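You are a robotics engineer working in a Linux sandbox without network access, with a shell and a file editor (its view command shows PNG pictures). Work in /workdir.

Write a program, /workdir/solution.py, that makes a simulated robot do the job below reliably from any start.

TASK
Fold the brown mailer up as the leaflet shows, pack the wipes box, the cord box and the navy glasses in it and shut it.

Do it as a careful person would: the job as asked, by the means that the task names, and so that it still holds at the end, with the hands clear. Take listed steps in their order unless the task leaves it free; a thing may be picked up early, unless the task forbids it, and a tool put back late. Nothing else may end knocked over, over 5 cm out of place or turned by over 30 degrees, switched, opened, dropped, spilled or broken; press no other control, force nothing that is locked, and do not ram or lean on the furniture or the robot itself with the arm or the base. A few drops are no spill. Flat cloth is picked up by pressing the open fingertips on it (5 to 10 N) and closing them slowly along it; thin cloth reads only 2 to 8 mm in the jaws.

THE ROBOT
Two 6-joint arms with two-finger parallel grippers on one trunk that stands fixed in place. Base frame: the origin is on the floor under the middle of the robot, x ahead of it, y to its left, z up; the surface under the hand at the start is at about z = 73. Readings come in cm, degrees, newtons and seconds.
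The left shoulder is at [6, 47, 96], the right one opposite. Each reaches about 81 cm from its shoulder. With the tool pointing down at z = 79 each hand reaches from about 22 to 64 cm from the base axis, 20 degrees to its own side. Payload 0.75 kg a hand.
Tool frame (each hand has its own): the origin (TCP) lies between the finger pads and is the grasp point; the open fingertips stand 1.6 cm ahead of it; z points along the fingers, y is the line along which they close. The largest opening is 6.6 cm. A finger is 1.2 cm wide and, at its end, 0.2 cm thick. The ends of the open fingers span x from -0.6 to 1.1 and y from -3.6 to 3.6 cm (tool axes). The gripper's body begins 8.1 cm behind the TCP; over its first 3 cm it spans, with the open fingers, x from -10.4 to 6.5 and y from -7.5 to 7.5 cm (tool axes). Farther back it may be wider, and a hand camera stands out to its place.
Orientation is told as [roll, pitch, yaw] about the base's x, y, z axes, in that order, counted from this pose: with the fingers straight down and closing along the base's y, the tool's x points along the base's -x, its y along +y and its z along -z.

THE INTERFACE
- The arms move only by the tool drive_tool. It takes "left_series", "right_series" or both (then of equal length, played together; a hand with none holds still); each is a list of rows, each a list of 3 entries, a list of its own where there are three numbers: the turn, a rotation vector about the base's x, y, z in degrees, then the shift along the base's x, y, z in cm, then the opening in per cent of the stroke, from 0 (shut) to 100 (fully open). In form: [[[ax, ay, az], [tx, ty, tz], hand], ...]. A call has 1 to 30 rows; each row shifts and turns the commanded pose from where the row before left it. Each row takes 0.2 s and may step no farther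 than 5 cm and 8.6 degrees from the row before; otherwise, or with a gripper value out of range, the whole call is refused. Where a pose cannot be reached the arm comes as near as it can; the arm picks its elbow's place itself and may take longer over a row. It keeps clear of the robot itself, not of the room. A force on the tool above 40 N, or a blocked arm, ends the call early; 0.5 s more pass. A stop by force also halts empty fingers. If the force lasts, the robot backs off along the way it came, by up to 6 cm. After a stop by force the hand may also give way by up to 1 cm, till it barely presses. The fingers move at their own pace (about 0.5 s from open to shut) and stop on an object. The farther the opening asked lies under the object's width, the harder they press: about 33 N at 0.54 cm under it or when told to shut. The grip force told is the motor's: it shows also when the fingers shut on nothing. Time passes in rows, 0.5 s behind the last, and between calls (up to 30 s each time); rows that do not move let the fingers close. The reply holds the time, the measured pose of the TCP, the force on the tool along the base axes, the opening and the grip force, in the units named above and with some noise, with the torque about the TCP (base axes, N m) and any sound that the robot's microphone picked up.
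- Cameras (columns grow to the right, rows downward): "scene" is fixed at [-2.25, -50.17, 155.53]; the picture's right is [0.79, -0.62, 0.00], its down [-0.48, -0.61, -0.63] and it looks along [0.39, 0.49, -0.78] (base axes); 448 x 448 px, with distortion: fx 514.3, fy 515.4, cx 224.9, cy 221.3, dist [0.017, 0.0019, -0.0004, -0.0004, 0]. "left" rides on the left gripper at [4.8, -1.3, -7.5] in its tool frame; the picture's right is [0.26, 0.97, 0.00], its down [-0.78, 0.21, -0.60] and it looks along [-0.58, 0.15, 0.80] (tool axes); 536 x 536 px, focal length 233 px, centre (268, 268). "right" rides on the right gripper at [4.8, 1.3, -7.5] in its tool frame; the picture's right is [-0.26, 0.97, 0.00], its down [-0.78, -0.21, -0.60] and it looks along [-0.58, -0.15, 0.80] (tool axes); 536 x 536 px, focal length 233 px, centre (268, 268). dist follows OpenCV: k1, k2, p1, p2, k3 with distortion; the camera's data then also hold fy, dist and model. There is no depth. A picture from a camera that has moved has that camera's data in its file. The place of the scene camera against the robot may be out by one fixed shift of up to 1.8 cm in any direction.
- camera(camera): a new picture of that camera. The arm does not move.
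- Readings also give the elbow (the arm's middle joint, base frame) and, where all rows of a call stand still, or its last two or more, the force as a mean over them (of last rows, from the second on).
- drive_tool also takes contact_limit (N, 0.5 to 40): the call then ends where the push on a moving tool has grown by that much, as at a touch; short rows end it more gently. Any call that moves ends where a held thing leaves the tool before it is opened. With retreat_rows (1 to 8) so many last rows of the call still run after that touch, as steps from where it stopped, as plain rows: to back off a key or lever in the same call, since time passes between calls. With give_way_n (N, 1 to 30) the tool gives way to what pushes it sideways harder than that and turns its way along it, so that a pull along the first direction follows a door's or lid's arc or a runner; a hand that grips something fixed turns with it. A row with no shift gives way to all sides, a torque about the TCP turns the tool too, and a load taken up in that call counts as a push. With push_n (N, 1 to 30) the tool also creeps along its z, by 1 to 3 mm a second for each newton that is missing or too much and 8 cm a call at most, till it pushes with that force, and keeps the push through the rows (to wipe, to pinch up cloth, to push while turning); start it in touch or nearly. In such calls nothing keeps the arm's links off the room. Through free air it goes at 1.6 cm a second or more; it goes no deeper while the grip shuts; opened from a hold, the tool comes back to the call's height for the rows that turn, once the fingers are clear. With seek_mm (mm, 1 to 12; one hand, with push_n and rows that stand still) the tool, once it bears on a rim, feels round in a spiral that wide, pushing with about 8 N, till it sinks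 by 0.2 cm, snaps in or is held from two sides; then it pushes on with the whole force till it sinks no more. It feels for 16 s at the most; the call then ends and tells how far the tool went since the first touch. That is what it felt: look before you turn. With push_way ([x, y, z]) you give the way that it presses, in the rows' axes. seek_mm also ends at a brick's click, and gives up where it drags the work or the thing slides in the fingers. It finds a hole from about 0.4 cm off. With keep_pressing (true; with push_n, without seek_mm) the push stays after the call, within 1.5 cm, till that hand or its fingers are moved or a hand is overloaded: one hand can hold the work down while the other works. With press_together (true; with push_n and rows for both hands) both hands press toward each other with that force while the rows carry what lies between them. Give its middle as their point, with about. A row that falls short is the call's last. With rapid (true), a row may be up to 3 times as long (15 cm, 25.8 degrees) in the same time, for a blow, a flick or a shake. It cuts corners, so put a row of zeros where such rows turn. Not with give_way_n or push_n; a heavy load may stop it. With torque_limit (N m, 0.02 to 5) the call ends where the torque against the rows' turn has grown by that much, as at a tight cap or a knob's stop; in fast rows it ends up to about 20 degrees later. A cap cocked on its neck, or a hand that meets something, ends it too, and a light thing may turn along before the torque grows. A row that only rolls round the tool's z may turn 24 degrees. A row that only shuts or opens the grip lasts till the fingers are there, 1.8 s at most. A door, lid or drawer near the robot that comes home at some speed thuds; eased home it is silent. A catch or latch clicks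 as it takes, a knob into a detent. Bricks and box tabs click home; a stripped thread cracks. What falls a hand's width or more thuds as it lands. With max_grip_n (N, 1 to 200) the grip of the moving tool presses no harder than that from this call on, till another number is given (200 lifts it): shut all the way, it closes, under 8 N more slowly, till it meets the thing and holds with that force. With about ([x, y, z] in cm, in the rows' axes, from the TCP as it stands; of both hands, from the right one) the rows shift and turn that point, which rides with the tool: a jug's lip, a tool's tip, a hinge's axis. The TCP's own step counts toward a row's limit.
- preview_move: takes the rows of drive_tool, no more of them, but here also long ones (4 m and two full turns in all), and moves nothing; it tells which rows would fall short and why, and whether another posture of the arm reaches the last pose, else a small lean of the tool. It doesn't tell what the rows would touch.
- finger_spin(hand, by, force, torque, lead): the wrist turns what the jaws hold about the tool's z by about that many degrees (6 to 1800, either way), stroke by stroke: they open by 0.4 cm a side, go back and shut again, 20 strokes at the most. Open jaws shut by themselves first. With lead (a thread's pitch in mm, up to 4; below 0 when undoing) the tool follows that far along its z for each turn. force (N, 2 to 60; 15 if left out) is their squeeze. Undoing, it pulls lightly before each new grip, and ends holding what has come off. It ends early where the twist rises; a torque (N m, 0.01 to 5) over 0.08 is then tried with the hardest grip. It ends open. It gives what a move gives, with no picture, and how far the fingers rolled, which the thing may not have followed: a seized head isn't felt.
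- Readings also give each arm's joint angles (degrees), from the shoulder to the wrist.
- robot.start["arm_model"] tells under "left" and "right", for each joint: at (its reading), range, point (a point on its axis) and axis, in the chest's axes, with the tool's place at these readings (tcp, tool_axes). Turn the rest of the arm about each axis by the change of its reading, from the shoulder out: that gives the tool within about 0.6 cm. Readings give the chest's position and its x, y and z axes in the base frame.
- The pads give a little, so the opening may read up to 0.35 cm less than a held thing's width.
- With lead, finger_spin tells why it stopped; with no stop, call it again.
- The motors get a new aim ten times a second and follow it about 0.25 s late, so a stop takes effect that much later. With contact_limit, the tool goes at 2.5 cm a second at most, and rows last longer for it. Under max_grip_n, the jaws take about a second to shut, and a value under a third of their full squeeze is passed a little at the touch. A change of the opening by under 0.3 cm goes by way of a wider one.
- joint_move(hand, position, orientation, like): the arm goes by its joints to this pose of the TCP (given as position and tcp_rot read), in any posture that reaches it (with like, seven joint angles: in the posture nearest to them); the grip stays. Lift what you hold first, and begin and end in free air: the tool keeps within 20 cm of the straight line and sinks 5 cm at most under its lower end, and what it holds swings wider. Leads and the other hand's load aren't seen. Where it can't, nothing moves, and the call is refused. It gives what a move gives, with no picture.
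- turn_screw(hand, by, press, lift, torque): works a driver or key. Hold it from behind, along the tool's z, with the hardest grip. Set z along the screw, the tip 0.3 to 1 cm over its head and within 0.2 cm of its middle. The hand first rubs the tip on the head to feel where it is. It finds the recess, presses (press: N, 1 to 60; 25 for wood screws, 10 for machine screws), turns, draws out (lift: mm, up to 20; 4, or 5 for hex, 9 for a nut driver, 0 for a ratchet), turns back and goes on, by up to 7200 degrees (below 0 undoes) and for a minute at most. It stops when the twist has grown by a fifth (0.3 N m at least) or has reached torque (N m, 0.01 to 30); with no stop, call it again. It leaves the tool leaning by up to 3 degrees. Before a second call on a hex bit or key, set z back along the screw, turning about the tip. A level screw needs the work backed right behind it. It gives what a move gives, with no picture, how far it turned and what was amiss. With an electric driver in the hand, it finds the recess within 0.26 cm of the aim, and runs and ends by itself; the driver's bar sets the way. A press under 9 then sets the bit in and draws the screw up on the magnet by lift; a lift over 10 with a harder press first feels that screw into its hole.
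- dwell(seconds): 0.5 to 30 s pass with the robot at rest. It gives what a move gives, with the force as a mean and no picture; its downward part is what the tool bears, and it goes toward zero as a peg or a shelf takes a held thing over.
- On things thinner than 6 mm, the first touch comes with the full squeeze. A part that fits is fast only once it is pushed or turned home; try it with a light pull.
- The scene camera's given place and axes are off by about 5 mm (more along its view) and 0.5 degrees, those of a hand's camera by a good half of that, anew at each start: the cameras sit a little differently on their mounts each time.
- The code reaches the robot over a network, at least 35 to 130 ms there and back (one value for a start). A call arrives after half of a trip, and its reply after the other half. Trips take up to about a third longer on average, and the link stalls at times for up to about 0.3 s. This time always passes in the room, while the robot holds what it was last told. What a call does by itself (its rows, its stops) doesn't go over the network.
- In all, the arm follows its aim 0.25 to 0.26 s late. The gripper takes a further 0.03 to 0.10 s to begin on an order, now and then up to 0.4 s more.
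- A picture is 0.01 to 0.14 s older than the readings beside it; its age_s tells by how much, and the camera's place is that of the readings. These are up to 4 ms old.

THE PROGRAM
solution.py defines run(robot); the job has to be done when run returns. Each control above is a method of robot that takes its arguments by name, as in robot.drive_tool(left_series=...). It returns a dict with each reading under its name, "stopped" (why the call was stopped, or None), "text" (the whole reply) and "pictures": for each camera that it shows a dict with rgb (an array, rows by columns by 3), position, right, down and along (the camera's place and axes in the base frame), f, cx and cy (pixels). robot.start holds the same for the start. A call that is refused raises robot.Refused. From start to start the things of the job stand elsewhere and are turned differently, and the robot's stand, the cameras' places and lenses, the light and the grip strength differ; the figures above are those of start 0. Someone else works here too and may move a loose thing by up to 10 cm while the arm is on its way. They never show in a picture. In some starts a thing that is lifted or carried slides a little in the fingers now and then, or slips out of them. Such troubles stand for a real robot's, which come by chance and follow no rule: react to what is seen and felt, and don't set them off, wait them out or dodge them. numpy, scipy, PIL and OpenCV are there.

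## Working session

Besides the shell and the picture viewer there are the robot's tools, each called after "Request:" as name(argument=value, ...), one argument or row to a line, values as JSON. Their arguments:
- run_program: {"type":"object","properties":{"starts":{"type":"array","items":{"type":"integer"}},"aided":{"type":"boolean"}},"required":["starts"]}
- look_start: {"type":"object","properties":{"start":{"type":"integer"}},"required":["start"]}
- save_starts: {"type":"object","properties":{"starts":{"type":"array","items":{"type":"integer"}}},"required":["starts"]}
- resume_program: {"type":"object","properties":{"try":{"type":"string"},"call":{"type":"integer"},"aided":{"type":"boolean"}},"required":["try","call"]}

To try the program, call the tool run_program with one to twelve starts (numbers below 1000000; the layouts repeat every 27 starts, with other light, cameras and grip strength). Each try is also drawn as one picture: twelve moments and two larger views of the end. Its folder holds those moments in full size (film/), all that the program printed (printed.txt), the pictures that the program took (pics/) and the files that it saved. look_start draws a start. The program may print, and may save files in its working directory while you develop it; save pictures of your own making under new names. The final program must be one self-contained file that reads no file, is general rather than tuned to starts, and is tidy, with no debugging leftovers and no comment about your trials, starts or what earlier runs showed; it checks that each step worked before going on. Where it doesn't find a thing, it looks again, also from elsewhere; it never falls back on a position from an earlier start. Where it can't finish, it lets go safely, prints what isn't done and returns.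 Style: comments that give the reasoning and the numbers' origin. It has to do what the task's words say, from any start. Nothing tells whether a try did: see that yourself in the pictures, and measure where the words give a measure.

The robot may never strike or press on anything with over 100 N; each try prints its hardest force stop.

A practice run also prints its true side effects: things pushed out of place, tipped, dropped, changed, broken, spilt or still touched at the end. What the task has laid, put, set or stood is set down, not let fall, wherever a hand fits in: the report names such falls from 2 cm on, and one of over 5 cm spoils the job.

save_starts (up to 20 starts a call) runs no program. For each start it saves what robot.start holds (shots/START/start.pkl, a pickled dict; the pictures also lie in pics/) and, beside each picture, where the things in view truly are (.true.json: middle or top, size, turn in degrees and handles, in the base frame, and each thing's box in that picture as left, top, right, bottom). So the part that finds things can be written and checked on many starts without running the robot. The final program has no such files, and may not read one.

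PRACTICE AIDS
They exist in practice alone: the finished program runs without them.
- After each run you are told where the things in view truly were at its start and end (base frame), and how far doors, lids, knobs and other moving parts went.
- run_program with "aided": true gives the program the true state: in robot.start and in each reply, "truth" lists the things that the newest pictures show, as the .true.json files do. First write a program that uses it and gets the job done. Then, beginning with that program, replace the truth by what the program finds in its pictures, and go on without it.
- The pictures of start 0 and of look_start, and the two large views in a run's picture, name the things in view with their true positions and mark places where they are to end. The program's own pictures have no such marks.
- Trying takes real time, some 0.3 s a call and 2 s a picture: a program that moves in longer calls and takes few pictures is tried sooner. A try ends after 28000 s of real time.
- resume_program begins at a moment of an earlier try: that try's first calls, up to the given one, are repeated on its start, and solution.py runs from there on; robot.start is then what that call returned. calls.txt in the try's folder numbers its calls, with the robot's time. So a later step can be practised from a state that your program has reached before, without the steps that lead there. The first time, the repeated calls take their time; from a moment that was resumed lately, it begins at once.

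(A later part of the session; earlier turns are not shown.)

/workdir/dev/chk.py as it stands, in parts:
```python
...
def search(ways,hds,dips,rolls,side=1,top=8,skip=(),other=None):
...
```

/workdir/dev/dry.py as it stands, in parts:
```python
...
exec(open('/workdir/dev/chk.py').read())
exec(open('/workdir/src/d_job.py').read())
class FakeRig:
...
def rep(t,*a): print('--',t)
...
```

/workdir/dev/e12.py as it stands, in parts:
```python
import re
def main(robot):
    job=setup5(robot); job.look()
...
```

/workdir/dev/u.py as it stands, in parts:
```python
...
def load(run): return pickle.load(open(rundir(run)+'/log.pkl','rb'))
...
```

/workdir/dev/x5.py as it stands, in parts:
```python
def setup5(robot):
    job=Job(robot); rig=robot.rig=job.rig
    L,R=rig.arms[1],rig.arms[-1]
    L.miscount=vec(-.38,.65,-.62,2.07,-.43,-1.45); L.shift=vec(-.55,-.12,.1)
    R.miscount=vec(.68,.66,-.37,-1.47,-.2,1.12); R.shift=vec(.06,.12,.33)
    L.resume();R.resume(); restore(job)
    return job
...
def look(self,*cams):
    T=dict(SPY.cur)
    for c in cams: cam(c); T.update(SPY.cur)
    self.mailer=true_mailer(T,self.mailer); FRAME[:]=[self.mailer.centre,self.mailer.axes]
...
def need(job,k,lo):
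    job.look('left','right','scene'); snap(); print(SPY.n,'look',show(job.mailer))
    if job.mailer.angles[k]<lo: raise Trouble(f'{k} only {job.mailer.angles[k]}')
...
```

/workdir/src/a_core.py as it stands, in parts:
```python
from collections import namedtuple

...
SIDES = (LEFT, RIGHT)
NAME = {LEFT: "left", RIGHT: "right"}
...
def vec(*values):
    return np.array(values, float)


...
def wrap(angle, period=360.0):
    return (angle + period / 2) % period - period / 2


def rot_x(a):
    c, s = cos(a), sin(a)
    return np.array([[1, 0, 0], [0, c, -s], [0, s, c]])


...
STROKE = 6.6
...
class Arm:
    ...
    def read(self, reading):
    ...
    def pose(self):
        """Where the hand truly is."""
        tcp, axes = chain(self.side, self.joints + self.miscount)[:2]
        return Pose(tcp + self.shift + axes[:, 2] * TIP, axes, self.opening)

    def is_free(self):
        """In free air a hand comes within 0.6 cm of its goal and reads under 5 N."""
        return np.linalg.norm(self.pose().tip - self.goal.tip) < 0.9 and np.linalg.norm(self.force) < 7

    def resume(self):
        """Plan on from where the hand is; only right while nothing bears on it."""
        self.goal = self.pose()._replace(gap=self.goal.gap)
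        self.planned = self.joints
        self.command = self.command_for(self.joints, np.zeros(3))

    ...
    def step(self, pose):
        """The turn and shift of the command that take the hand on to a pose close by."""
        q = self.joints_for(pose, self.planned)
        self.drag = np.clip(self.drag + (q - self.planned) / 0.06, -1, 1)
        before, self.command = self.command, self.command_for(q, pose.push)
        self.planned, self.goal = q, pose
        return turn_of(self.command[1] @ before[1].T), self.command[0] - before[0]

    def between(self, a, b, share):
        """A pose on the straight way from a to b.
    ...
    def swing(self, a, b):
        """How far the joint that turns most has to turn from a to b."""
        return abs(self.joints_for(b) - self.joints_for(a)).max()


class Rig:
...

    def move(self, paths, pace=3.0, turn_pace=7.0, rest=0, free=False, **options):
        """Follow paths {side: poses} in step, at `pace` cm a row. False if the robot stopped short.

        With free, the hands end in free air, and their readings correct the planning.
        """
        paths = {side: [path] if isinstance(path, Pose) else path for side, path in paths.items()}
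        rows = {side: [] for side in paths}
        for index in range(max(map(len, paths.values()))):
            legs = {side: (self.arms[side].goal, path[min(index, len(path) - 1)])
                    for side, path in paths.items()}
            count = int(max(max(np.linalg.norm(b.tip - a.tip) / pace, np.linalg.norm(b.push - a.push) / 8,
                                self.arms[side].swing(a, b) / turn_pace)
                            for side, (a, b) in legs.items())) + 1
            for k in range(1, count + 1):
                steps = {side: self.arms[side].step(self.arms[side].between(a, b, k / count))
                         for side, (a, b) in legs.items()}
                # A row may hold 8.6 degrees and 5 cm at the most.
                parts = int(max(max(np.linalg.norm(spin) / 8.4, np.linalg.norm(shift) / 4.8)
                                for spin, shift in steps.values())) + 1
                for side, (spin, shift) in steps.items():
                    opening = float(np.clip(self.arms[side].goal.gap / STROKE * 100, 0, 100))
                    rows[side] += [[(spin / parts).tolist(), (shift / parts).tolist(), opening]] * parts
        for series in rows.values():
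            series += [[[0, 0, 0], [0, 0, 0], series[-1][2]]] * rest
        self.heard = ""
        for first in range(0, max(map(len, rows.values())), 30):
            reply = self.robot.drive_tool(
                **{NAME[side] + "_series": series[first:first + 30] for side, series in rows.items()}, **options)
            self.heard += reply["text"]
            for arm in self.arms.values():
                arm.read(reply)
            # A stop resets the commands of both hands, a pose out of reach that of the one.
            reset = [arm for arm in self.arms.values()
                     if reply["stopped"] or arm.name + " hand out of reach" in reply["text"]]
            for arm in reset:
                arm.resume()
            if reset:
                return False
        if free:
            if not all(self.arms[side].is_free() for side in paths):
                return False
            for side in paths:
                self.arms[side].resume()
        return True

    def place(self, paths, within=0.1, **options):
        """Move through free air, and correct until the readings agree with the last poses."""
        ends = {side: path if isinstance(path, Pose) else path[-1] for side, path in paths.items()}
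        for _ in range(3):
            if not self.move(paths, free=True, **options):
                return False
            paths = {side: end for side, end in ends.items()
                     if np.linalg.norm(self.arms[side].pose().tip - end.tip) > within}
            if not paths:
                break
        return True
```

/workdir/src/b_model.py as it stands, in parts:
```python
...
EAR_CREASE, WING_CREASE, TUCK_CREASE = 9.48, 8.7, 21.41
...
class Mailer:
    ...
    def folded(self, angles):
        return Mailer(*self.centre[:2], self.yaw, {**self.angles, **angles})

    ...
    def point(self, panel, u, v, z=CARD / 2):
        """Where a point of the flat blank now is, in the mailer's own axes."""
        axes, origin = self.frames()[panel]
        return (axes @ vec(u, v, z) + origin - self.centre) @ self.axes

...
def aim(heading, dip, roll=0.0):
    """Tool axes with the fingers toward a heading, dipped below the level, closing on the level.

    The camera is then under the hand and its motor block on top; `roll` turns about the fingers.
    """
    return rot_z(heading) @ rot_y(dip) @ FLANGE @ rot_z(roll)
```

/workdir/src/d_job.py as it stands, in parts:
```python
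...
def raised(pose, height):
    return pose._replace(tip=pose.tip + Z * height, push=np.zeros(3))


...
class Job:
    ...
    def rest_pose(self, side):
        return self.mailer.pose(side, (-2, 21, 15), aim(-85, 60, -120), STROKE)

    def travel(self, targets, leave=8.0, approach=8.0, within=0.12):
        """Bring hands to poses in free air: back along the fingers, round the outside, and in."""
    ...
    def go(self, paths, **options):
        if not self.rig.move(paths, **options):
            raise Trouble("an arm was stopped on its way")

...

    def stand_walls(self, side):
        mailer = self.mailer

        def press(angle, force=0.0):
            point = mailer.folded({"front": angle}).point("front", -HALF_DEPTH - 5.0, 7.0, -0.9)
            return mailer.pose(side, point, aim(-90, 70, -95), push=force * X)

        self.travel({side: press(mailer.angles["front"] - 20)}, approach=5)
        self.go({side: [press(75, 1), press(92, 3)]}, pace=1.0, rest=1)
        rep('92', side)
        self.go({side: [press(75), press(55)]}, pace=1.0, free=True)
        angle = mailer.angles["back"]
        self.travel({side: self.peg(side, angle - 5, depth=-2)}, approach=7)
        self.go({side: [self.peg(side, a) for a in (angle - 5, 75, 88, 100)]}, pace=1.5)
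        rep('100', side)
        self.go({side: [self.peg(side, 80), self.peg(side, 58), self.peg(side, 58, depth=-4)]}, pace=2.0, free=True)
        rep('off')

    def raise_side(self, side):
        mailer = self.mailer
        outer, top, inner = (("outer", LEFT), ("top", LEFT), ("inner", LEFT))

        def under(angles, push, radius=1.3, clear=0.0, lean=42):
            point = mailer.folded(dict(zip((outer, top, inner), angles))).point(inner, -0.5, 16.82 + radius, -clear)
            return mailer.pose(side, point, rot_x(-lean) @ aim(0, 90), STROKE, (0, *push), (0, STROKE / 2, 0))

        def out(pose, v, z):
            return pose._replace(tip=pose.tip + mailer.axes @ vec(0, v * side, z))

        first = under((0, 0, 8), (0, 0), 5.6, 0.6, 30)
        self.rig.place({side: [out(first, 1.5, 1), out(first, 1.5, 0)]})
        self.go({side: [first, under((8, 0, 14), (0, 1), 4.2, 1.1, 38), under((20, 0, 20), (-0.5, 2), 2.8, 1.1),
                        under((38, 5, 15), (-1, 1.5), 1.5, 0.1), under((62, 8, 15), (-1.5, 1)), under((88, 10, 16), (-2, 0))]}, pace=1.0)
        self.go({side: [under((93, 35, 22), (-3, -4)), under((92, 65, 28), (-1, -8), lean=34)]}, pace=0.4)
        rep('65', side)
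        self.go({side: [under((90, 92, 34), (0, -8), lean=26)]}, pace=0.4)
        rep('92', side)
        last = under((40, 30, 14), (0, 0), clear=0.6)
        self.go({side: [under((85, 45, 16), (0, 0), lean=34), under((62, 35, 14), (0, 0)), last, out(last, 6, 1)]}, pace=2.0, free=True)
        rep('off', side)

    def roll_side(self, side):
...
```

```bash
cd /workdir && python3 - <<'E'
s=open('src/a_core.py').read()
i=s.index("    def move(self"); j=s.index("    def place(self")
s=s[:i]+'''    def move(self, paths, pace=3.0, turn_pace=7.0, rest=0, free=False, **options):
        """Follow paths {side: poses} in step, at `pace` cm a row. False if the robot stopped short.

        With free, the hands end in free air, and their readings correct the planning.
        """
        paths = {side: [self.arms[side].goal, *([path] if isinstance(path, Pose) else path)]
                 for side, path in paths.items()}
        stages = []
        for index in range(1, max(map(len, paths.values()))):
            legs = {side: (path + path[-1:] * index)[index - 1:index + 1] for side, path in paths.items()}
            count = int(max(max(np.linalg.norm(b.tip - a.tip) / pace, np.linalg.norm(b.push - a.push) / 8,
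                                self.arms[side].swing(a, b) / turn_pace)
                            for side, (a, b) in legs.items())) + 1
            stages += [{side: self.arms[side].between(a, b, k / count) for side, (a, b) in legs.items()}
                       for k in range(1, count + 1)]
        stages += stages[-1:] * rest
        self.heard = ""
        while stages:
            done = self.play(stages, options)
            if not done:
                return False
            stages = stages[done:]
        if free:
            if not all(self.arms[side].is_free() for side in paths):
                return False
            for side in paths:
                self.arms[side].resume()
        return True

    def play(self, stages, options):
        """Send as many stages as fit in one call. Tells how many were done, 0 if the way is barred."""
        rows, owners = {side: [] for side in stages[0]}, []
        for number, stage in enumerate(stages, 1):
            steps = {side: self.arms[side].step(pose) for side, pose in stage.items()}
            # A row may hold 8.6 degrees and 5 cm at the most, and a call 30 rows.
            parts = int(max(max(np.linalg.norm(spin) / 8.4, np.linalg.norm(shift) / 4.8)
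                            for spin, shift in steps.values())) + 1
            for side, (spin, shift) in steps.items():
                opening = float(np.clip(stage[side].gap / STROKE * 100, 0, 100))
                rows[side] += [[(spin / parts).tolist(), (shift / parts).tolist(), opening]] * parts
            owners += [number] * parts
            if len(owners) > 26:
                break
        reply = self.robot.drive_tool(**{NAME[side] + "_series": rows[side] for side in rows}, **options)
        self.heard += reply["text"]
        for arm in self.arms.values():
            arm.read(reply)
        # Card that slides between open fingers is taken for a lost load. That only resets the
        # moving hands' commands, as a pose out of reach does; a stop by force resets both.
        slid = re.search(r"stopped in row (\\d+).*held thing left", reply["text"])
        reset = [side for side in SIDES if (side in rows if slid else reply["stopped"])
                 or NAME[side] + " hand out of reach" in reply["text"]]
        for side in reset:
            self.arms[side].resume()
        if slid:
            DBG(self, rows)
            return owners[min(int(slid[1]), len(owners)) - 1]
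        return 0 if reset else owners[-1]

'''+s[j:]
s=s.replace("from collections","import re\nfrom collections")
open('src/a_core.py','w').write(s)
s=open('src/d_job.py').read()
i=s.index("    def stand_walls"); j=s.index("    def raise_side")
s=s[:i]+'''    def hold_ears(self, side):
        mailer = self.mailer
        names = ("back", "front", ("back ear", side), ("front ear", side))

        def across(share, force=0.0):
            bent = mailer.folded({name: mailer.angles[name] + (91 - mailer.angles[name]) * share for name in names})
            back, front = (bent.point(name, end * 10.4, 12.9 * side) * (1, side, 1) for name, end in zip(names[2:], (1, -1)))
            return mailer.pose(side, (back + front) / 2, aim(-90, 33), np.clip(back[0] - front[0] - 3.2, 0, STROKE),
                               -force * Z, (1.4, 0, -3.0))

        self.travel({side: raised(across(0), 0.8)}, approach=6, within=0.2)
        self.go({side: [across(0), across(0, 10)]}, pace=0.5)
        rep('on ears', side)
        self.go({side: [across(share, 10 + 8 * share) for share in np.linspace(0.1, 1, 10)]}, pace=0.5, rest=2)
        rep('ears held', side)

'''+s[j:]
s=s.replace("    def raise_side(self, side):","    def raise_side(self, side, scoop=True):")
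s=s.replace('''        self.rig.place({side: [out(first, 1.5, 1), out(first, 1.5, 0)]})
        self.go({side: [first, under((8, 0, 14), (0, 1), 4.2, 1.1, 38), under((20, 0, 20), (-0.5, 2), 2.8, 1.1),
                        under''','''        if scoop:
            self.rig.place({side: [out(first, 1.5, 1), out(first, 1.5, 0)]})
            self.go({side: [first, under((8, 0, 14), (0, 1), 4.2, 1.1, 38), under((20, 0, 20), (-0.5, 2), 2.8, 1.1)]}, pace=1.0)
        self.go({side: [under''')
open('src/d_job.py','w').write(s)
s=open('dev/wrap.py').read()
s+='''def DBG(rig,rows):
    k=next(iter(rows)); a=rig.arms[k]; p0=a.read_tcp.copy(); f0=a.force
    r=rig.robot.drive_tool(**{NAME[k]+'_series':[[[0,0,0],[0,0,0],min(100,a.opening/6.6*100)]]*3})
    print('after stop: moved',vec(*r[a.name+'_position'])-p0,f0,r[a.name+'_wrist_force'],r[NAME[-k]+'_wrist_force'])
'''
open('dev/wrap.py','w').write(s)
E
cat > dev/e16.py <<'E'
def main(robot):
    job=setup5(robot); job.look(); side=1
    job.hold_ears(-side)
    job.look('scene','left','right')
    job.raise_side(side,False)
    job.mailer.angles["outer",side]=40; job.look('left')
    job.roll_side(side)
    need(job,("inner",side),10)
    job.travel({-side:job.rest_pose(-side)},approach=0,within=2)
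    need(job,("inner",side),10)
E
python3 dev/dry.py "start(Mailer(34.7,0,-5,{'back':61,'front':67,'lid':17,'inner':0,**EARS(80)})); job.hold_down(-1,(-0.3,3.2),rot_x(-22)@aim(0,82,180)); job.hold_ears(-1); job.mailer=job.mailer.folded({'back':90,'front':90,**EARS(90)}); job.go({-1:job.arms[-1].goal})" | tail -21 | cut -c1-230 | sed 's/\[l q[^]]*\]\]//'; ./mk e16 33 144
```

```text
[-0. -3.2 0.4]:  [r q[ 55 39 98 11 20 -128] rail/front ear=0.9] hands 18.7 tip/rail
[-0. -3.2 0.4]:  [r q[ 55 39 98 11 20 -128] rail/front ear=0.9] hands 18.7 tip/rail
[-1.4 -6.1 7.7]:  [r q[ 55 26 106 9 26 -126]] hands 21.2 fin-1/rail
[ -3.9 -21.7 13. ]:  [r q[ 26 7 128 47 48 -139]] hands 39.0 tip/tip
[ -0.7 -11.8 9.9]:  [r q[ 33 23 129 107 44 -148]] hands 30.5 tip/tip
[-0.3 -6.8 6.7]:  [r q[ 40 32 120 115 41 -150]] hands 26.6 tip/tip
[-0.3 -6.8 5.9]:  [r q[ 40 34 120 116 42 -152] fin-1/back ear=-0.1 fin+1/front ear=0.0] hands 26.9 tip/tip
[-0.3 -6.8 5.9]:  [r q[ 40 34 120 116 42 -152] fin-1/back ear=-0.1 fin+1/front ear=0.0] hands 26.9 tip/tip
-- on ears
[-0.3 -6.7 5.8]:  [r q[ 40 34 120 116 42 -152] fin-1/back ear=-0.1 fin+1/front ear=0.0] hands 26.8 tip/tip
[-0.3 -6.7 5.8]:  [r q[ 40 34 120 116 42 -152] fin-1/back ear=0.0 fin+1/front ear=0.0] hands 26.8 tip/tip
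[-0.4 -6.6 5.7]:  [r q[ 40 34 120 116 42 -152] fin-1/back ear=-0.1 fin+1/front ear=0.0] hands 26.8 tip/tip
[-0.4 -6.5 5.6]:  [r q[ 40 34 120 117 42 -152] fin-1/back ear=-0.2 fin+1/front ear=0.0] hands 26.7 tip/tip
[-0.4 -6.5 5.6]:  [r q[ 40 35 120 117 42 -153] fin-1/back ear=0.0 fin+1/front ear=0.0] hands 26.7 tip/tip
[-0.4 -6.4 5.4]:  [r q[ 40 35 120 117 42 -153] fin+1/front ear=0.0] hands 26.7 tip/tip
[-0.5 -6.3 5.3]:  [r q[ 40 35 120 117 42 -153] fin+1/front ear=0.1] hands 26.6 tip/tip
[-0.5 -6.3 5.2]:  [r q[ 40 35 119 118 42 -153]] hands 26.6 tip/tip
[-0.5 -6.2 5. ]:  [r q[ 41 36 119 118 42 -153]] hands 26.6 tip/tip
[-0.5 -6.1 4.9]:  [r q[ 41 36 119 118 42 -154]] hands 26.6 tip/tip
-- ears held
[-0.5 -6.1 4.9]:  [r q[ 41 36 119 118 42 -154] block/tuck=1.0 fin-1/back ear=0.0 fin+1/front ear=0.0 rail/wing=-1.5 block/wing=1.1] hands 26.6 tip/tip
```

```bash
cd /workdir && sed -i 's/aim(-90, 33), np.clip(back\[0\] - front\[0\] - 3.2/aim(-90, 29), np.clip(back[0] - front[0] - 2.2/; s/(1.4, 0, -3.0))/(1.1, 0, -1.9))/' src/d_job.py && ./mk e16 33 144
```

```text
(no output)
```

Request:
resume_program(
  try="033_start5",
  call=144,
  aided=true,
)

```text
start 5: the program ran to its end; ended at 355 s after 29 calls; force stops 0; side effects: order box left inner is still touched; picture: runs/034_start5/film.png
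truly, at the start (base frame, cm): brown mailer middle [33.8, 1.3, 73.1], turned -87.0 degrees; wipes box middle [56.7, -19.9, 73.8], turned 136.0 degrees; brown mailer inside top [34.2, 1.4, 73.3], turned -87.0 degrees; cord box middle [57.9, 21.3, 73.8], turned 0.0 degrees; navy glasses middle [33.9, -26.8, 74.3], turned -11.0 degrees; brown mailer left outer wall middle [33.1, 14.3, 73.1], turned to -0.0 degrees (shut 90.0, open 0.0); brown mailer left back ear middle [41.3, 13.5, 73.1], turned to 0.0 degrees (shut 90.0, open 0.0); brown mailer left wall top middle [32.9, 17.8, 73.1], turned to -0.0 degrees (shut 90.0, open 0.0); brown mailer back wall middle [42.1, 1.8, 73.1], turned to -0.0 degrees (shut 90.0, open 0.0); brown mailer left front ear middle [25.0, 12.6, 73.1], turned to -0.0 degrees (shut 90.0, open 0.0); brown mailer front wall middle [25.5, 0.9, 73.1], turned to -0.0 degrees (shut 90.0, open 0.0); navy glasses right temple middle [33.5, -25.9, 73.8], turned to 87.6 degrees (shut 88.0, open 0.0); brown mailer left inner wall middle [32.7, 21.2, 73.1], turned to -0.0 degrees (shut 90.0, open 0.0); navy glasses left temple middle [34.5, -26.0, 73.2], turned to 85.0 degrees (shut 85.0, open 0.0); brown mailer left lid wing middle [49.6, 13.2, 73.1], turned to 0.0 degrees (shut 90.0, open 0.0); orange sunglasses middle [39.6, -44.9, 73.9], turned -87.0 degrees
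truly, at the end (base frame, cm): brown mailer middle [34.8, -2.3, 73.1], turned -91.0 degrees; wipes box middle [56.7, -19.9, 73.8], turned 136.0 degrees; brown mailer inside top [35.2, -2.3, 73.3], turned -91.0 degrees; cord box middle [57.9, 21.3, 73.8], turned 0.0 degrees; navy glasses middle [33.9, -27.0, 74.3], turned -11.0 degrees; brown mailer left wall top middle [34.9, 9.6, 79.4], turned to -22.5 degrees (shut 90.0, open 0.0); brown mailer left inner wall middle [34.9, 10.7, 82.6], turned to 22.2 degrees (shut 90.0, open 0.0); brown mailer left outer wall middle [34.9, 8.5, 76.2], turned to 73.0 degrees (shut 90.0, open 0.0); brown mailer left back ear middle [39.2, 7.5, 76.8], turned to 81.5 degrees (shut 90.0, open 0.0); brown mailer left front ear middle [31.3, 7.4, 76.5], turned to 84.7 degrees (shut 90.0, open 0.0); brown mailer left lid wing middle [43.4, 8.6, 83.9], turned to -7.2 degrees (shut 90.0, open 0.0); brown mailer back wall middle [41.2, -2.4, 76.1], turned to 67.1 degrees (shut 90.0, open 0.0); brown mailer front wall middle [29.0, -2.2, 76.2], turned to 78.4 degrees (shut 90.0, open 0.0); brown mailer lid middle [43.0, -2.4, 83.9], turned to 15.4 degrees (shut 90.0, open 0.0); brown mailer right lid wing middle [42.9, -13.4, 83.9], turned to 0.9 degrees (shut 90.0, open 0.0); navy glasses right temple middle [33.5, -26.0, 73.8], turned to 87.6 degrees (shut 88.0, open 0.0)
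truly, parts that move: brown mailer left outer wall turns from 90 (shut) to 0 (open) degrees: -0 at the start, -0 to 96.3 on the way, 73 at the end; brown mailer left back ear turns from 90 (shut) to 0 (open) degrees: 0 at the start, 0 to 103.9 on the way, 81.5 at the end; brown mailer left wall top turns from 90 (shut) to 0 (open) degrees: -0 at the start, -69.9 to 67.1 on the way, -22.5 at the end; brown mailer back wall turns from 90 (shut) to 0 (open) degrees: -0 at the start, -0 to 92.7 on the way, 67.1 at the end; brown mailer left front ear turns from 90 (shut) to 0 (open) degrees: -0 at the start, -0 to 106.4 on the way, 84.7 at the end; brown mailer front wall turns from 90 (shut) to 0 (open) degrees: -0 at the start, -0 to 85.9 on the way, 78.4 at the end; navy glasses right temple turns from 88 (shut) to 0 (open) degrees: 87.6 at the start, 87.6 to 87.6 on the way, 87.6 at the end; brown mailer left inner wall turns from 90 (shut) to 0 (open) degrees: -0 at the start, -15.3 to 42.8 on the way, 22.2 at the end
147 on ears: r p[ 0.94 -7.75 6.5 ] e[0.64 0.02 0.12] F[ 1. 0. 13.] g6.55 | M[34.8, 0.1, 73.1] -5 t0 bw=60 fw=72 lfe=82 liw=16 low=41 lwt=29 rbe=75 rfe=89
148 ears held: r p[ 0.32 -7.47 5.44] e[ 0.32 -0.24 0.06] F[-4. -8. 25.] g0.97 | M[34.8, 0.1, 73.1] -5 t0 bw=93 fw=86 liw=16 llw=-7 low=40 lwt=29 l=14 rbe=81 rfe=90
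153 65: l p[0.41 6.95 7.21] e[ 0.91 2.03 -1.38] F[-3. 11. 2.] g6.6 | M[35.2, 0.0, 73.6] -6 t3 lbe=89 lfe=89 llw=-7 low=88 lwt=-47 l=8 rbe=85 rfe=92 rlw=3 row=3
154 92: l p[-0.15 6.58 5.92] e[ 0.35 1.55 -1.3 ] F[-2. 8. 2.] g6.6 | M[34.9, -0.1, 73.3] -4 t1 lbe=90 lfe=90 liw=-3 llw=-13 low=90 lwt=-22 l=6 rbe=87 rfe=95 rlw=1 row=1
155 off: l p[-0.41 19.31 9.21] e[0. 0. 0.] F[ 1. -0. -0.] g6.6 | M[34.9, -0.1, 73.3] -4 t1 bw=93 fw=86 liw=1 llw=-7 low=50 lwt=-2 l=13 rbe=88 rfe=96 rlw=1 row=2
158 95: l p[0.14 8.4 5.29] e[ 0.44 0.53 -0.2 ] F[-3. 9. 6.] g5.15 | M[34.9, -0.1, 73.1] -4 t0 bw=93 lbe=89 lfe=88 liw=-6 llw=-6 low=79 lwt=-18 rbe=89 rfe=96 rlw=1
160 140: l p[ 1.99 11.02 3.79] e[2.26 2.51 0.26] F[-3. 19. 13.] g3.9 | M[34.9, -0.2, 73.1] -4 t0 bw=93 lbe=89 lfe=89 liw=1 llw=-10 low=86 lwt=-40 rbe=90 rfe=97
161 gap 2: l p[ 1.99 10.87 3.81] e[2.25 1.78 1.01] F[-8. 25. 18.] g4.0 | M[34.9, -0.6, 73.1] -3 t0 bw=93 lbe=89 lfe=89 liw=40 llw=-12 low=84 lwt=-68 rbe=91 rfe=99
162 gap 1: l p[ 1.97 11.1 3.6 ] e[2.23 1.54 1.2 ] F[-8. 24. 19.] g4.55 | M[35.0, -0.7, 73.1] -3 t0 bw=93 lbe=89 lfe=89 liw=40 llw=-13 low=84 lwt=-69 rbe=91 rfe=100
165 shut: l p[ 2.14 11.54 3.58] e[2.27 1.45 1.18] F[-5. 21. 19.] g4.53 | M[35.0, -0.7, 73.1] -2 t0 bw=93 lbe=90 lfe=91 liw=31 llw=-16 low=90 lwt=-67 rbe=92 rfe=100 rlw=2
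166 open: l p[ 2.19 10.88 4.08] e[2.31 0.79 1.68] F[-1. 12. 21.] g3.25 | M[35.0, -0.7, 73.1] -2 t0 bw=93 lbe=90 lfe=90 liw=41 llw=-18 low=90 lwt=-69 rbe=92 rfe=100 rlw=4
  # 167 ['stopped in row 3 (left hand): the held thing left the tool; the commanded pose is now the measured one']
after stop: moved [ 0.02  0.07 -0.13] [0.1 0.4 0.3] [0.3, 0.6, 1.4] [-0.6, 0.7, 1.3]
168 off: | M[34.8, -0.7, 73.1] -2 t0 bw=89 lbe=88 lfe=88 liw=23 llw=-10 low=80 lwt=-22 rbe=92 rfe=97 rlw=1
171 look M[34.76 -0.74] -1.6 front=83 back=89 lid=13 beL=88 feL=88 oL=80 tL=-22 iL=23 wL=-10 beR=92 feR=97
173 ABORT an arm was stopped on its way: l p[ 1.17 10.25 5.45] e[ 0.07 0.24 -0.27] F[-1. 0. 1.] g3.0 r p[ -0.49 -20.67 17.38] e[1.51 0.33 2.38] F[-0. -0. -0.] g6.4 | M[34.8, -2.3, 73.1] -1 t0 bw=67 fw=78 lbe=82 lfe=85 liw=22 llw=-7 low=73 lwt=-22 l=15 rfe=88
```

```bash
cd /workdir
cat > dev/e17.py <<'E'
def main(robot):
    self=job=setup5(robot); job.look(); side=1; mailer=job.mailer
    end = mailer.pose(side, (-0.3, EAR_CREASE, 2.0), aim(0, 72), 1.1)
    self.go({side: [mailer.pose(side, (-0.3, 9.0, 2.6), rot_x(-5) @ aim(0, 72), 2.0)]}, pace=0.3, rest=2)
    rep('gap 2', side)
    self.go({side: [end]}, pace=0.3, rest=3)
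    rep('gap 1', side)
    self.go({side: [end._replace(gap=0.85)]}, rest=3)
    self.look(NAME[side], NAME[-side])
    rep('.85', side)
    self.go({side: [end._replace(gap=0.85,push=-15*Z)]}, rest=3)
    rep('down', side)
    self.go({side: [end._replace(gap=0.6,push=-22*Z)]}, rest=3)
    self.look(NAME[side], NAME[-side])
    rep('.6', side)
    self.go({side: [end._replace(gap=3)]}, rest=3)
    rep('open', side)
E
./mk e17 33 149
```

```text
(no output)
```

Request:
resume_program(
  try="033_start5",
  call=149,
  aided=true,
)

```text
start 5: the program ran to its end; ended at 330 s after 13 calls; force stops 0; side effects: order box is still touched; order box left side is still touched; order box left inner is still touched; picture: runs/035_start5/film.png
truly, at the start (base frame, cm): brown mailer middle [33.8, 1.3, 73.1], turned -87.0 degrees; wipes box middle [56.7, -19.9, 73.8], turned 136.0 degrees; brown mailer inside top [34.2, 1.4, 73.3], turned -87.0 degrees; cord box middle [57.9, 21.3, 73.8], turned 0.0 degrees; navy glasses middle [33.9, -26.8, 74.3], turned -11.0 degrees; brown mailer left outer wall middle [33.1, 14.3, 73.1], turned to -0.0 degrees (shut 90.0, open 0.0); brown mailer left back ear middle [41.3, 13.5, 73.1], turned to 0.0 degrees (shut 90.0, open 0.0); brown mailer left wall top middle [32.9, 17.8, 73.1], turned to -0.0 degrees (shut 90.0, open 0.0); brown mailer back wall middle [42.1, 1.8, 73.1], turned to -0.0 degrees (shut 90.0, open 0.0); brown mailer left front ear middle [25.0, 12.6, 73.1], turned to -0.0 degrees (shut 90.0, open 0.0); brown mailer front wall middle [25.5, 0.9, 73.1], turned to -0.0 degrees (shut 90.0, open 0.0); navy glasses right temple middle [33.5, -25.9, 73.8], turned to 87.6 degrees (shut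 88.0, open 0.0); brown mailer left inner wall middle [32.7, 21.2, 73.1], turned to -0.0 degrees (shut 90.0, open 0.0); navy glasses left temple middle [34.5, -26.0, 73.2], turned to 85.0 degrees (shut 85.0, open 0.0); brown mailer left lid wing middle [49.6, 13.2, 73.1], turned to 0.0 degrees (shut 90.0, open 0.0); orange sunglasses middle [39.6, -44.9, 73.9], turned -87.0 degrees
truly, at the end (base frame, cm): brown mailer middle [35.0, 1.5, 73.3], turned -97.0 degrees; wipes box middle [56.7, -19.9, 73.8], turned 136.0 degrees; brown mailer inside top [35.4, 1.5, 73.5], turned -97.0 degrees; cord box middle [57.9, 21.3, 73.8], turned 0.0 degrees; navy glasses middle [33.9, -26.8, 74.3], turned -11.0 degrees; brown mailer left inner wall middle [35.9, 9.5, 77.4], turned to 105.2 degrees (shut 90.0, open 0.0); brown mailer left outer wall middle [36.1, 11.3, 76.7], turned to 89.8 degrees (shut 90.0, open 0.0); brown mailer left front ear middle [31.8, 11.4, 77.1], turned to 89.4 degrees (shut 90.0, open 0.0); brown mailer left wall top middle [36.1, 10.9, 80.0], turned to 51.5 degrees (shut 90.0, open 0.0); brown mailer left back ear middle [40.7, 10.4, 77.2], turned to 89.4 degrees (shut 90.0, open 0.0); brown mailer right back ear middle [38.5, -9.1, 76.8], turned to 75.4 degrees (shut 90.0, open 0.0); brown mailer right outer wall middle [33.5, -11.4, 73.2], turned to 1.0 degrees (shut 90.0, open 0.0); brown mailer back wall middle [41.6, 0.7, 76.1], turned to 61.0 degrees (shut 90.0, open 0.0); brown mailer front wall middle [28.6, 2.2, 76.2], turned to 65.6 degrees (shut 90.0, open 0.0); brown mailer left lid wing middle [45.8, 11.2, 83.8], turned to -7.2 degrees (shut 90.0, open 0.0); brown mailer lid middle [44.2, 0.3, 83.7], turned to 16.0 degrees (shut 90.0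, open 0.0)
truly, parts that move: brown mailer left outer wall turns from 90 (shut) to 0 (open) degrees: -0 at the start, -0 to 90.4 on the way, 89.8 at the end; brown mailer left back ear turns from 90 (shut) to 0 (open) degrees: 0 at the start, 0 to 89.9 on the way, 89.4 at the end; brown mailer left wall top turns from 90 (shut) to 0 (open) degrees: -0 at the start, -0 to 71.6 on the way, 51.5 at the end; brown mailer back wall turns from 90 (shut) to 0 (open) degrees: -0 at the start, -0 to 61.1 on the way, 61 at the end; brown mailer left front ear turns from 90 (shut) to 0 (open) degrees: -0 at the start, -0 to 89.9 on the way, 89.4 at the end; brown mailer front wall turns from 90 (shut) to 0 (open) degrees: -0 at the start, -0 to 65.7 on the way, 65.6 at the end; navy glasses right temple turns from 88 (shut) to 0 (open) degrees: 87.6 at the start, 87.6 to 87.6 on the way, 87.6 at the end; brown mailer left inner wall turns from 90 (shut) to 0 (open) degrees: -0 at the start, -0 to 120.9 on the way, 105.2 at the end
  # 150 ['stopped in row 6 (left hand): the held thing left the tool; the commanded pose is now the measured one']
after stop: moved [0.18 0.02 0.02] [-1.84  3.83  5.3 ] [-0.3, -0.8, 0.2] [1.6, 0.3, 0.0]
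151 gap 2: l p[-0.2 8.86 2.9 ] e[0. 0. 0.] F[-2. 4. 5.] g2.12 | M[34.8, 0.1, 73.2] -5 t0 bw=61 fw=66 lbe=89 lfe=89 liw=98 llw=-7 low=89 lwt=64 rbe=76 rfe=88
  # 152 ['stopped in row 7 (left hand): the held thing left the tool; the commanded pose is now the measured one']
after stop: moved [ 0.   -0.04  0.01] [-1.61  1.49  5.13] [-0.5, -0.1, -0.1] [0.7, 0.0, 2.1]
153 gap 1: l p[-0.16 9.5 2.39] e[0. 0. 0.] F[-2. 1. 5.] g1.2 | M[34.9, 0.3, 73.2] -6 t0 bw=61 fw=66 lbe=90 lfe=90 liw=119 llw=-7 low=90 lwt=56 rbe=76 rfe=88
156 .85: l p[-0.32 9.37 2.37] e[0.12 0.04 0.37] F[-1. 2. 1.] g0.88 | M[34.9, 0.2, 73.1] -5 t0 bw=61 fw=66 lbe=90 lfe=90 liw=121 llw=-7 low=90 lwt=59 rbe=76 rfe=88
  # 157 ['stopped in row 5 (left hand): the held thing left the tool; the commanded pose is now the measured one']
after stop: moved [0.02 0.07 0.01] [ 2.29 -1.73  8.21] [0.0, -0.7, 0.3] [-1.3, -0.4, 0.3]
158 down: l p[-0.73 9.72 1.37] e[0. 0. 0.] F[ 2. -2. 8.] g1.12 | M[34.8, 0.7, 73.2] -6 t0 bw=61 fw=66 lbe=90 lfe=90 liw=120 llw=-7 low=90 lwt=57 rbe=75 rfe=88
161 .6: l p[-0.7 9.42 1.36] e[-0.32 0.47 -0.64] F[ 2. -2. 3.] g0.82 | M[34.9, 0.6, 73.2] -5 t0 bw=61 fw=66 lbe=90 lfe=90 liw=121 llw=-7 low=90 lwt=59 rbe=75 rfe=88
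162 open: l p[-0.42 9.31 2.16] e[-0.03 0.36 0.16] F[-0. 2. -2.] g3.05 | M[35.0, 1.5, 73.3] -7 t1 bw=61 fw=66 lbe=89 lfe=89 liw=105 llw=-7 low=90 lwt=52 rbe=75 rfe=83 row=1
```

```bash
cd /workdir && python3 - <<'E'
s=open('src/a_core.py').read()
i=s.index("        # Card that slides"); j=s.index("    def place(self")
s=s[:i]+'''        # A stop resets the commands of both hands, a pose out of reach that of the one.
        goals = {side: arm.goal for side, arm in self.arms.items()}
        reset = [arm for arm in self.arms.values()
                 if reply["stopped"] or arm.name + " hand out of reach" in reply["text"]]
        for arm in reset:
            arm.resume()
        # Card that gives way between the fingers is taken for a lost load: both hands then go on.
        slid = re.search(r"stopped in row (\\d+).*held thing left", reply["text"])
        if slid and not self.carrying:
            number = owners[min(int(slid[1]), len(owners)) - 1]
            return [{**goals, **stage} for stage in stages[min(number, len(stages) - 1):]]
        return None if reset else stages[owners[-1]:]

'''+s[j:]
s=s.replace('''            done = self.play(stages, options)
            if not done:
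                return False
            stages = stages[done:]
''','''            stages = self.play(stages, options)
        if stages is None:
            return False
''').replace("Tells how many were done, 0 if the way is barred.","Gives those that remain, None if the way is barred.")
s=s.replace('''        self.heard = ""

    def move''','''        self.heard = ""
        self.carrying = False

    def move''')
open('src/a_core.py','w').write(s)
E
python3 dev/dry.py "
m=Mailer(34.9,0.3,-5,{'back':61,'front':66,'lid':17,**EARS(88),('outer',1):90,('top',1):60,('inner',1):120})
o=m.pose(1,(-0.5,9.4,2.3),aim(0,72),1.0)
search([(m,lambda A:m.pose(-1,(3.2,-9.2,6.9),A))],(-90,-75,-60),(25,35,45),(0,-90,90,180,-45,-135),side=-1,other=o)
"
```

```text
0.1 (-75, 25, 180) [ 55  48  91 149  27  22] [ 55  48  91 149  27  22]
0.1 (-75, 25, -45) [  55   48   91  149   27 -113] [  55   48   91  149   27 -113]
0.1 (-75, 35, 90) [ 56  46  87 120  13 141] [ 56  46  87 120  13 141]
0.1 (-75, 45, 0) [ 57  46  79  43  14 -52] [ 57  46  79  43  14 -52]
0.1 (-75, 45, 90) [  57   46   79   43   14 -142] [  57   46   79   43   14 -142]
0.1 (-75, 45, 180) [ 57  46  79  43  14 128] [ 57  46  79  43  14 128]
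0.1 (-60, 25, 0) [  62   48   92 -166   25  170] [  62   48   92 -166   25  170]
0.1 (-60, 25, -90) [  62   48   92 -166   25 -100] [  62   48   92 -166   25 -100]
```

```bash
cd /workdir && python3 dev/dry.py "
m=Mailer(34.9,0.3,-5,{'back':61,'front':66,'lid':17,**EARS(88),('outer',1):90,('top',1):60,('inner',1):120})
o=m.pose(1,(-1.0,9.4,2.3),aim(0,72),1.0)
for u in (3.5,):
  for a in [(-90,25,0),(-90,35,0),(-95,30,0),(-90,30,-90),(-90,35,90),(-85,30,-60),(-85,30,-120),(-80,25,-90)]: chk(str(a),m,{1:o,-1:m.pose(-1,(u,-9.2,6.9),aim(*a))})
" | sed 's/\[l q[^]]*\][^]]*\]//'
```

```text
(-90, 25, 0):  [r q[ 49 51 84 113 35 -134] rail/lid=-4.9 rail/tuck=0.1] hands 0.1 rail/rail
(-90, 35, 0):  [r q[ 51 49 80 87 28 -109] rail/lid=-5.0 rail/tuck=-1.7] hands 0.0 rail/rail
(-95, 30, 0):  [r q[ 48 51 79 94 35 -118] rail/lid=-5.0 rail/tuck=-0.9] hands 0.1 rail/rail
(-90, 30, -90):  [r q[ 50 50 82 102 31 -33] rail/back=1.1 stalk/lid=-3.6 block/lid=-4.9 stalk/tuck=0.6 block/tuck=-1.4] hands 0.1 rail/cam
(-90, 35, 90):  [r q[ 51 49 80 87 28 161] cam/lid=-5.0] hands 0.2 rail/block
(-85, 30, -60):  [r q[ 52 49 85 112 26 -69] rail/back=1.1 block/lid=-1.8 rail/lid=-2.9 block/tuck=-2.7] hands 0.1 rail/rail
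(-85, 30, -120):  [r q[ 52 49 85 112 26 -9] stalk/lid=0.9 block/lid=-4.9 rail/lid=1.0 rail/tuck=0.9 block/wing=0.1] hands 0.0 rail/cam
(-80, 25, -90):  [r q[ 53 49 89 135 29 -58] block/lid=-4.6 block/tuck=-0.2 block/wing=1.1] hands 0.1 rail/cam
```

```bash
cd /workdir && grep -n "def " src/d_job.py && sed -n '/def play/,/def place/p' src/a_core.py && python3 dev/mont.py 35_5 : 3 536
```

```text
8:def backed(pose, distance):
13:def raised(pose, height):
17:def lowest_spot(axes, gap):
23:    def __init__(self, robot):
30:    def rest_pose(self, side):
33:    def travel(self, targets, leave=8.0, approach=8.0, within=0.12):
46:    def go(self, paths, **options):
50:    def hold_down(self, side, point, axes=aim(-90, 58, 180), gap=0.0, force=22.0):
58:    def drag(self, target):
60:        def pressing(mailer, side):
79:    def prise(self, sides, crease, edge, inward, axes, spot, angle, force):
84:        def at(side, point, push=(0, 0, 0), lift=0.0):
102:    def peg(self, side, back, front=0.0, depth=2.0):
116:    def lift_lid(self, side=LEFT):
122:    def raise_back(self, side=LEFT):
134:    def tip_blank(self, side=LEFT):
146:    def raise_front(self, side=LEFT):
151:        def hook(angle, force=0.0, clear=0.0):
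170:    def crease_back(self, side=LEFT):
175:        def press(angle, along, force=0.0):
186:    def fold_ear(self, side, end):
190:        def sweep(angle, radius, force=0.0):
208:    def fold_ears(self, side):
215:    def hold_ears(self, side):
219:        def across(share, force=0.0):
231:    def raise_side(self, side, scoop=True):
235:        def under(angles, push, radius=1.3, clear=0.0, lean=42):
239:        def out(pose, v, z):
255:    def roll_side(self, side):
259:        def press(foot, bend, lean, gap=None, force=2.0, clear=0.0):
    def play(self, stages, options):
        """Send as many stages as fit in one call. Gives those that remain, None if the way is barred."""
        rows, owners = {side: [] for side in stages[0]}, []
        for number, stage in enumerate(stages, 1):
            steps = {side: self.arms[side].step(pose) for side, pose in stage.items()}
            # A row may hold 8.6 degrees and 5 cm at the most, and a call 30 rows.
            parts = int(max(max(np.linalg.norm(spin) / 8.4, np.linalg.norm(shift) / 4.8)
                            for spin, shift in steps.values())) + 1
            for side, (spin, shift) in steps.items():
                opening = float(np.clip(stage[side].gap / STROKE * 100, 0, 100))
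                rows[side] += [[(spin / parts).tolist(), (shift / parts).tolist(), opening]] * parts
            owners += [number] * parts
            if len(owners) > 26:
                break
        reply = self.robot.drive_tool(**{NAME[side] + "_series": rows[side] for side in rows}, **options)
        self.heard += reply["text"]
        for arm in self.arms.values():
            arm.read(reply)
        # A stop resets the commands of both hands, a pose out of reach that of the one.
        goals = {side: arm.goal for side, arm in self.arms.items()}
        reset = [arm for arm in self.arms.values()
                 if reply["stopped"] or arm.name + " hand out of reach" in reply["text"]]
        for arm in reset:
            arm.resume()
        # Card that gives way between the fingers is taken for a lost load: both hands then go on.
        slid = re.search(r"stopped in row (\d+).*held thing left", reply["text"])
        if slid and not self.carrying:
            number = owners[min(int(slid[1]), len(owners)) - 1]
            return [{**goals, **stage} for stage in stages[min(number, len(stages) - 1):]]
        return None if reset else stages[owners[-1]:]

    def place(self, paths, within=0.1, **options):
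runs/035_start5 5
```

View /workdir/out/m.png

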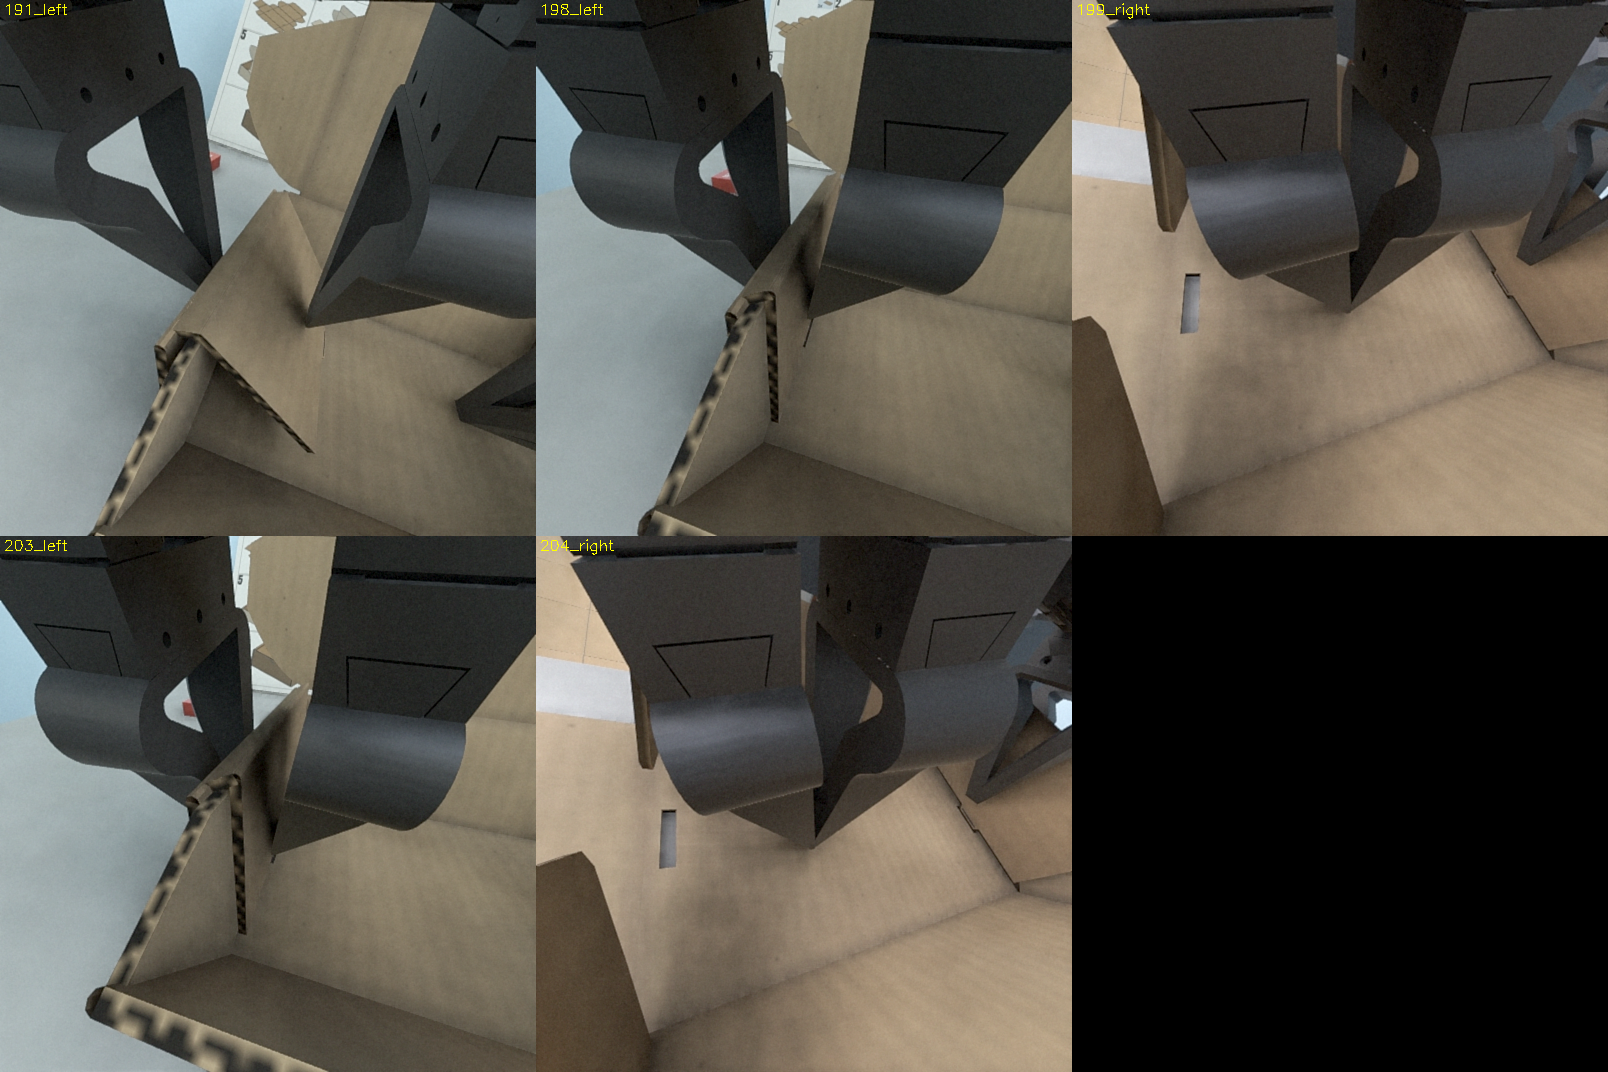

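```bash
cd /workdir && python3 - <<'E'
import cv2,numpy as np
a=cv2.imread('runs/035_start5/pics/204_right.png')[::-1,::-1]; b=cv2.imread('runs/035_start5/pics/203_left.png')[::-1,::-1]
z=lambda im,x,y,w:cv2.resize(im[y:y+w,x:x+w],(600,600),interpolation=cv2.INTER_CUBIC)
cv2.imwrite('out/a.png',(255*(np.hstack([z(a,385,220,150),z(b,170,200,110)])/255.)**.7).astype(np.uint8))
E
```

```text
(no output)
```

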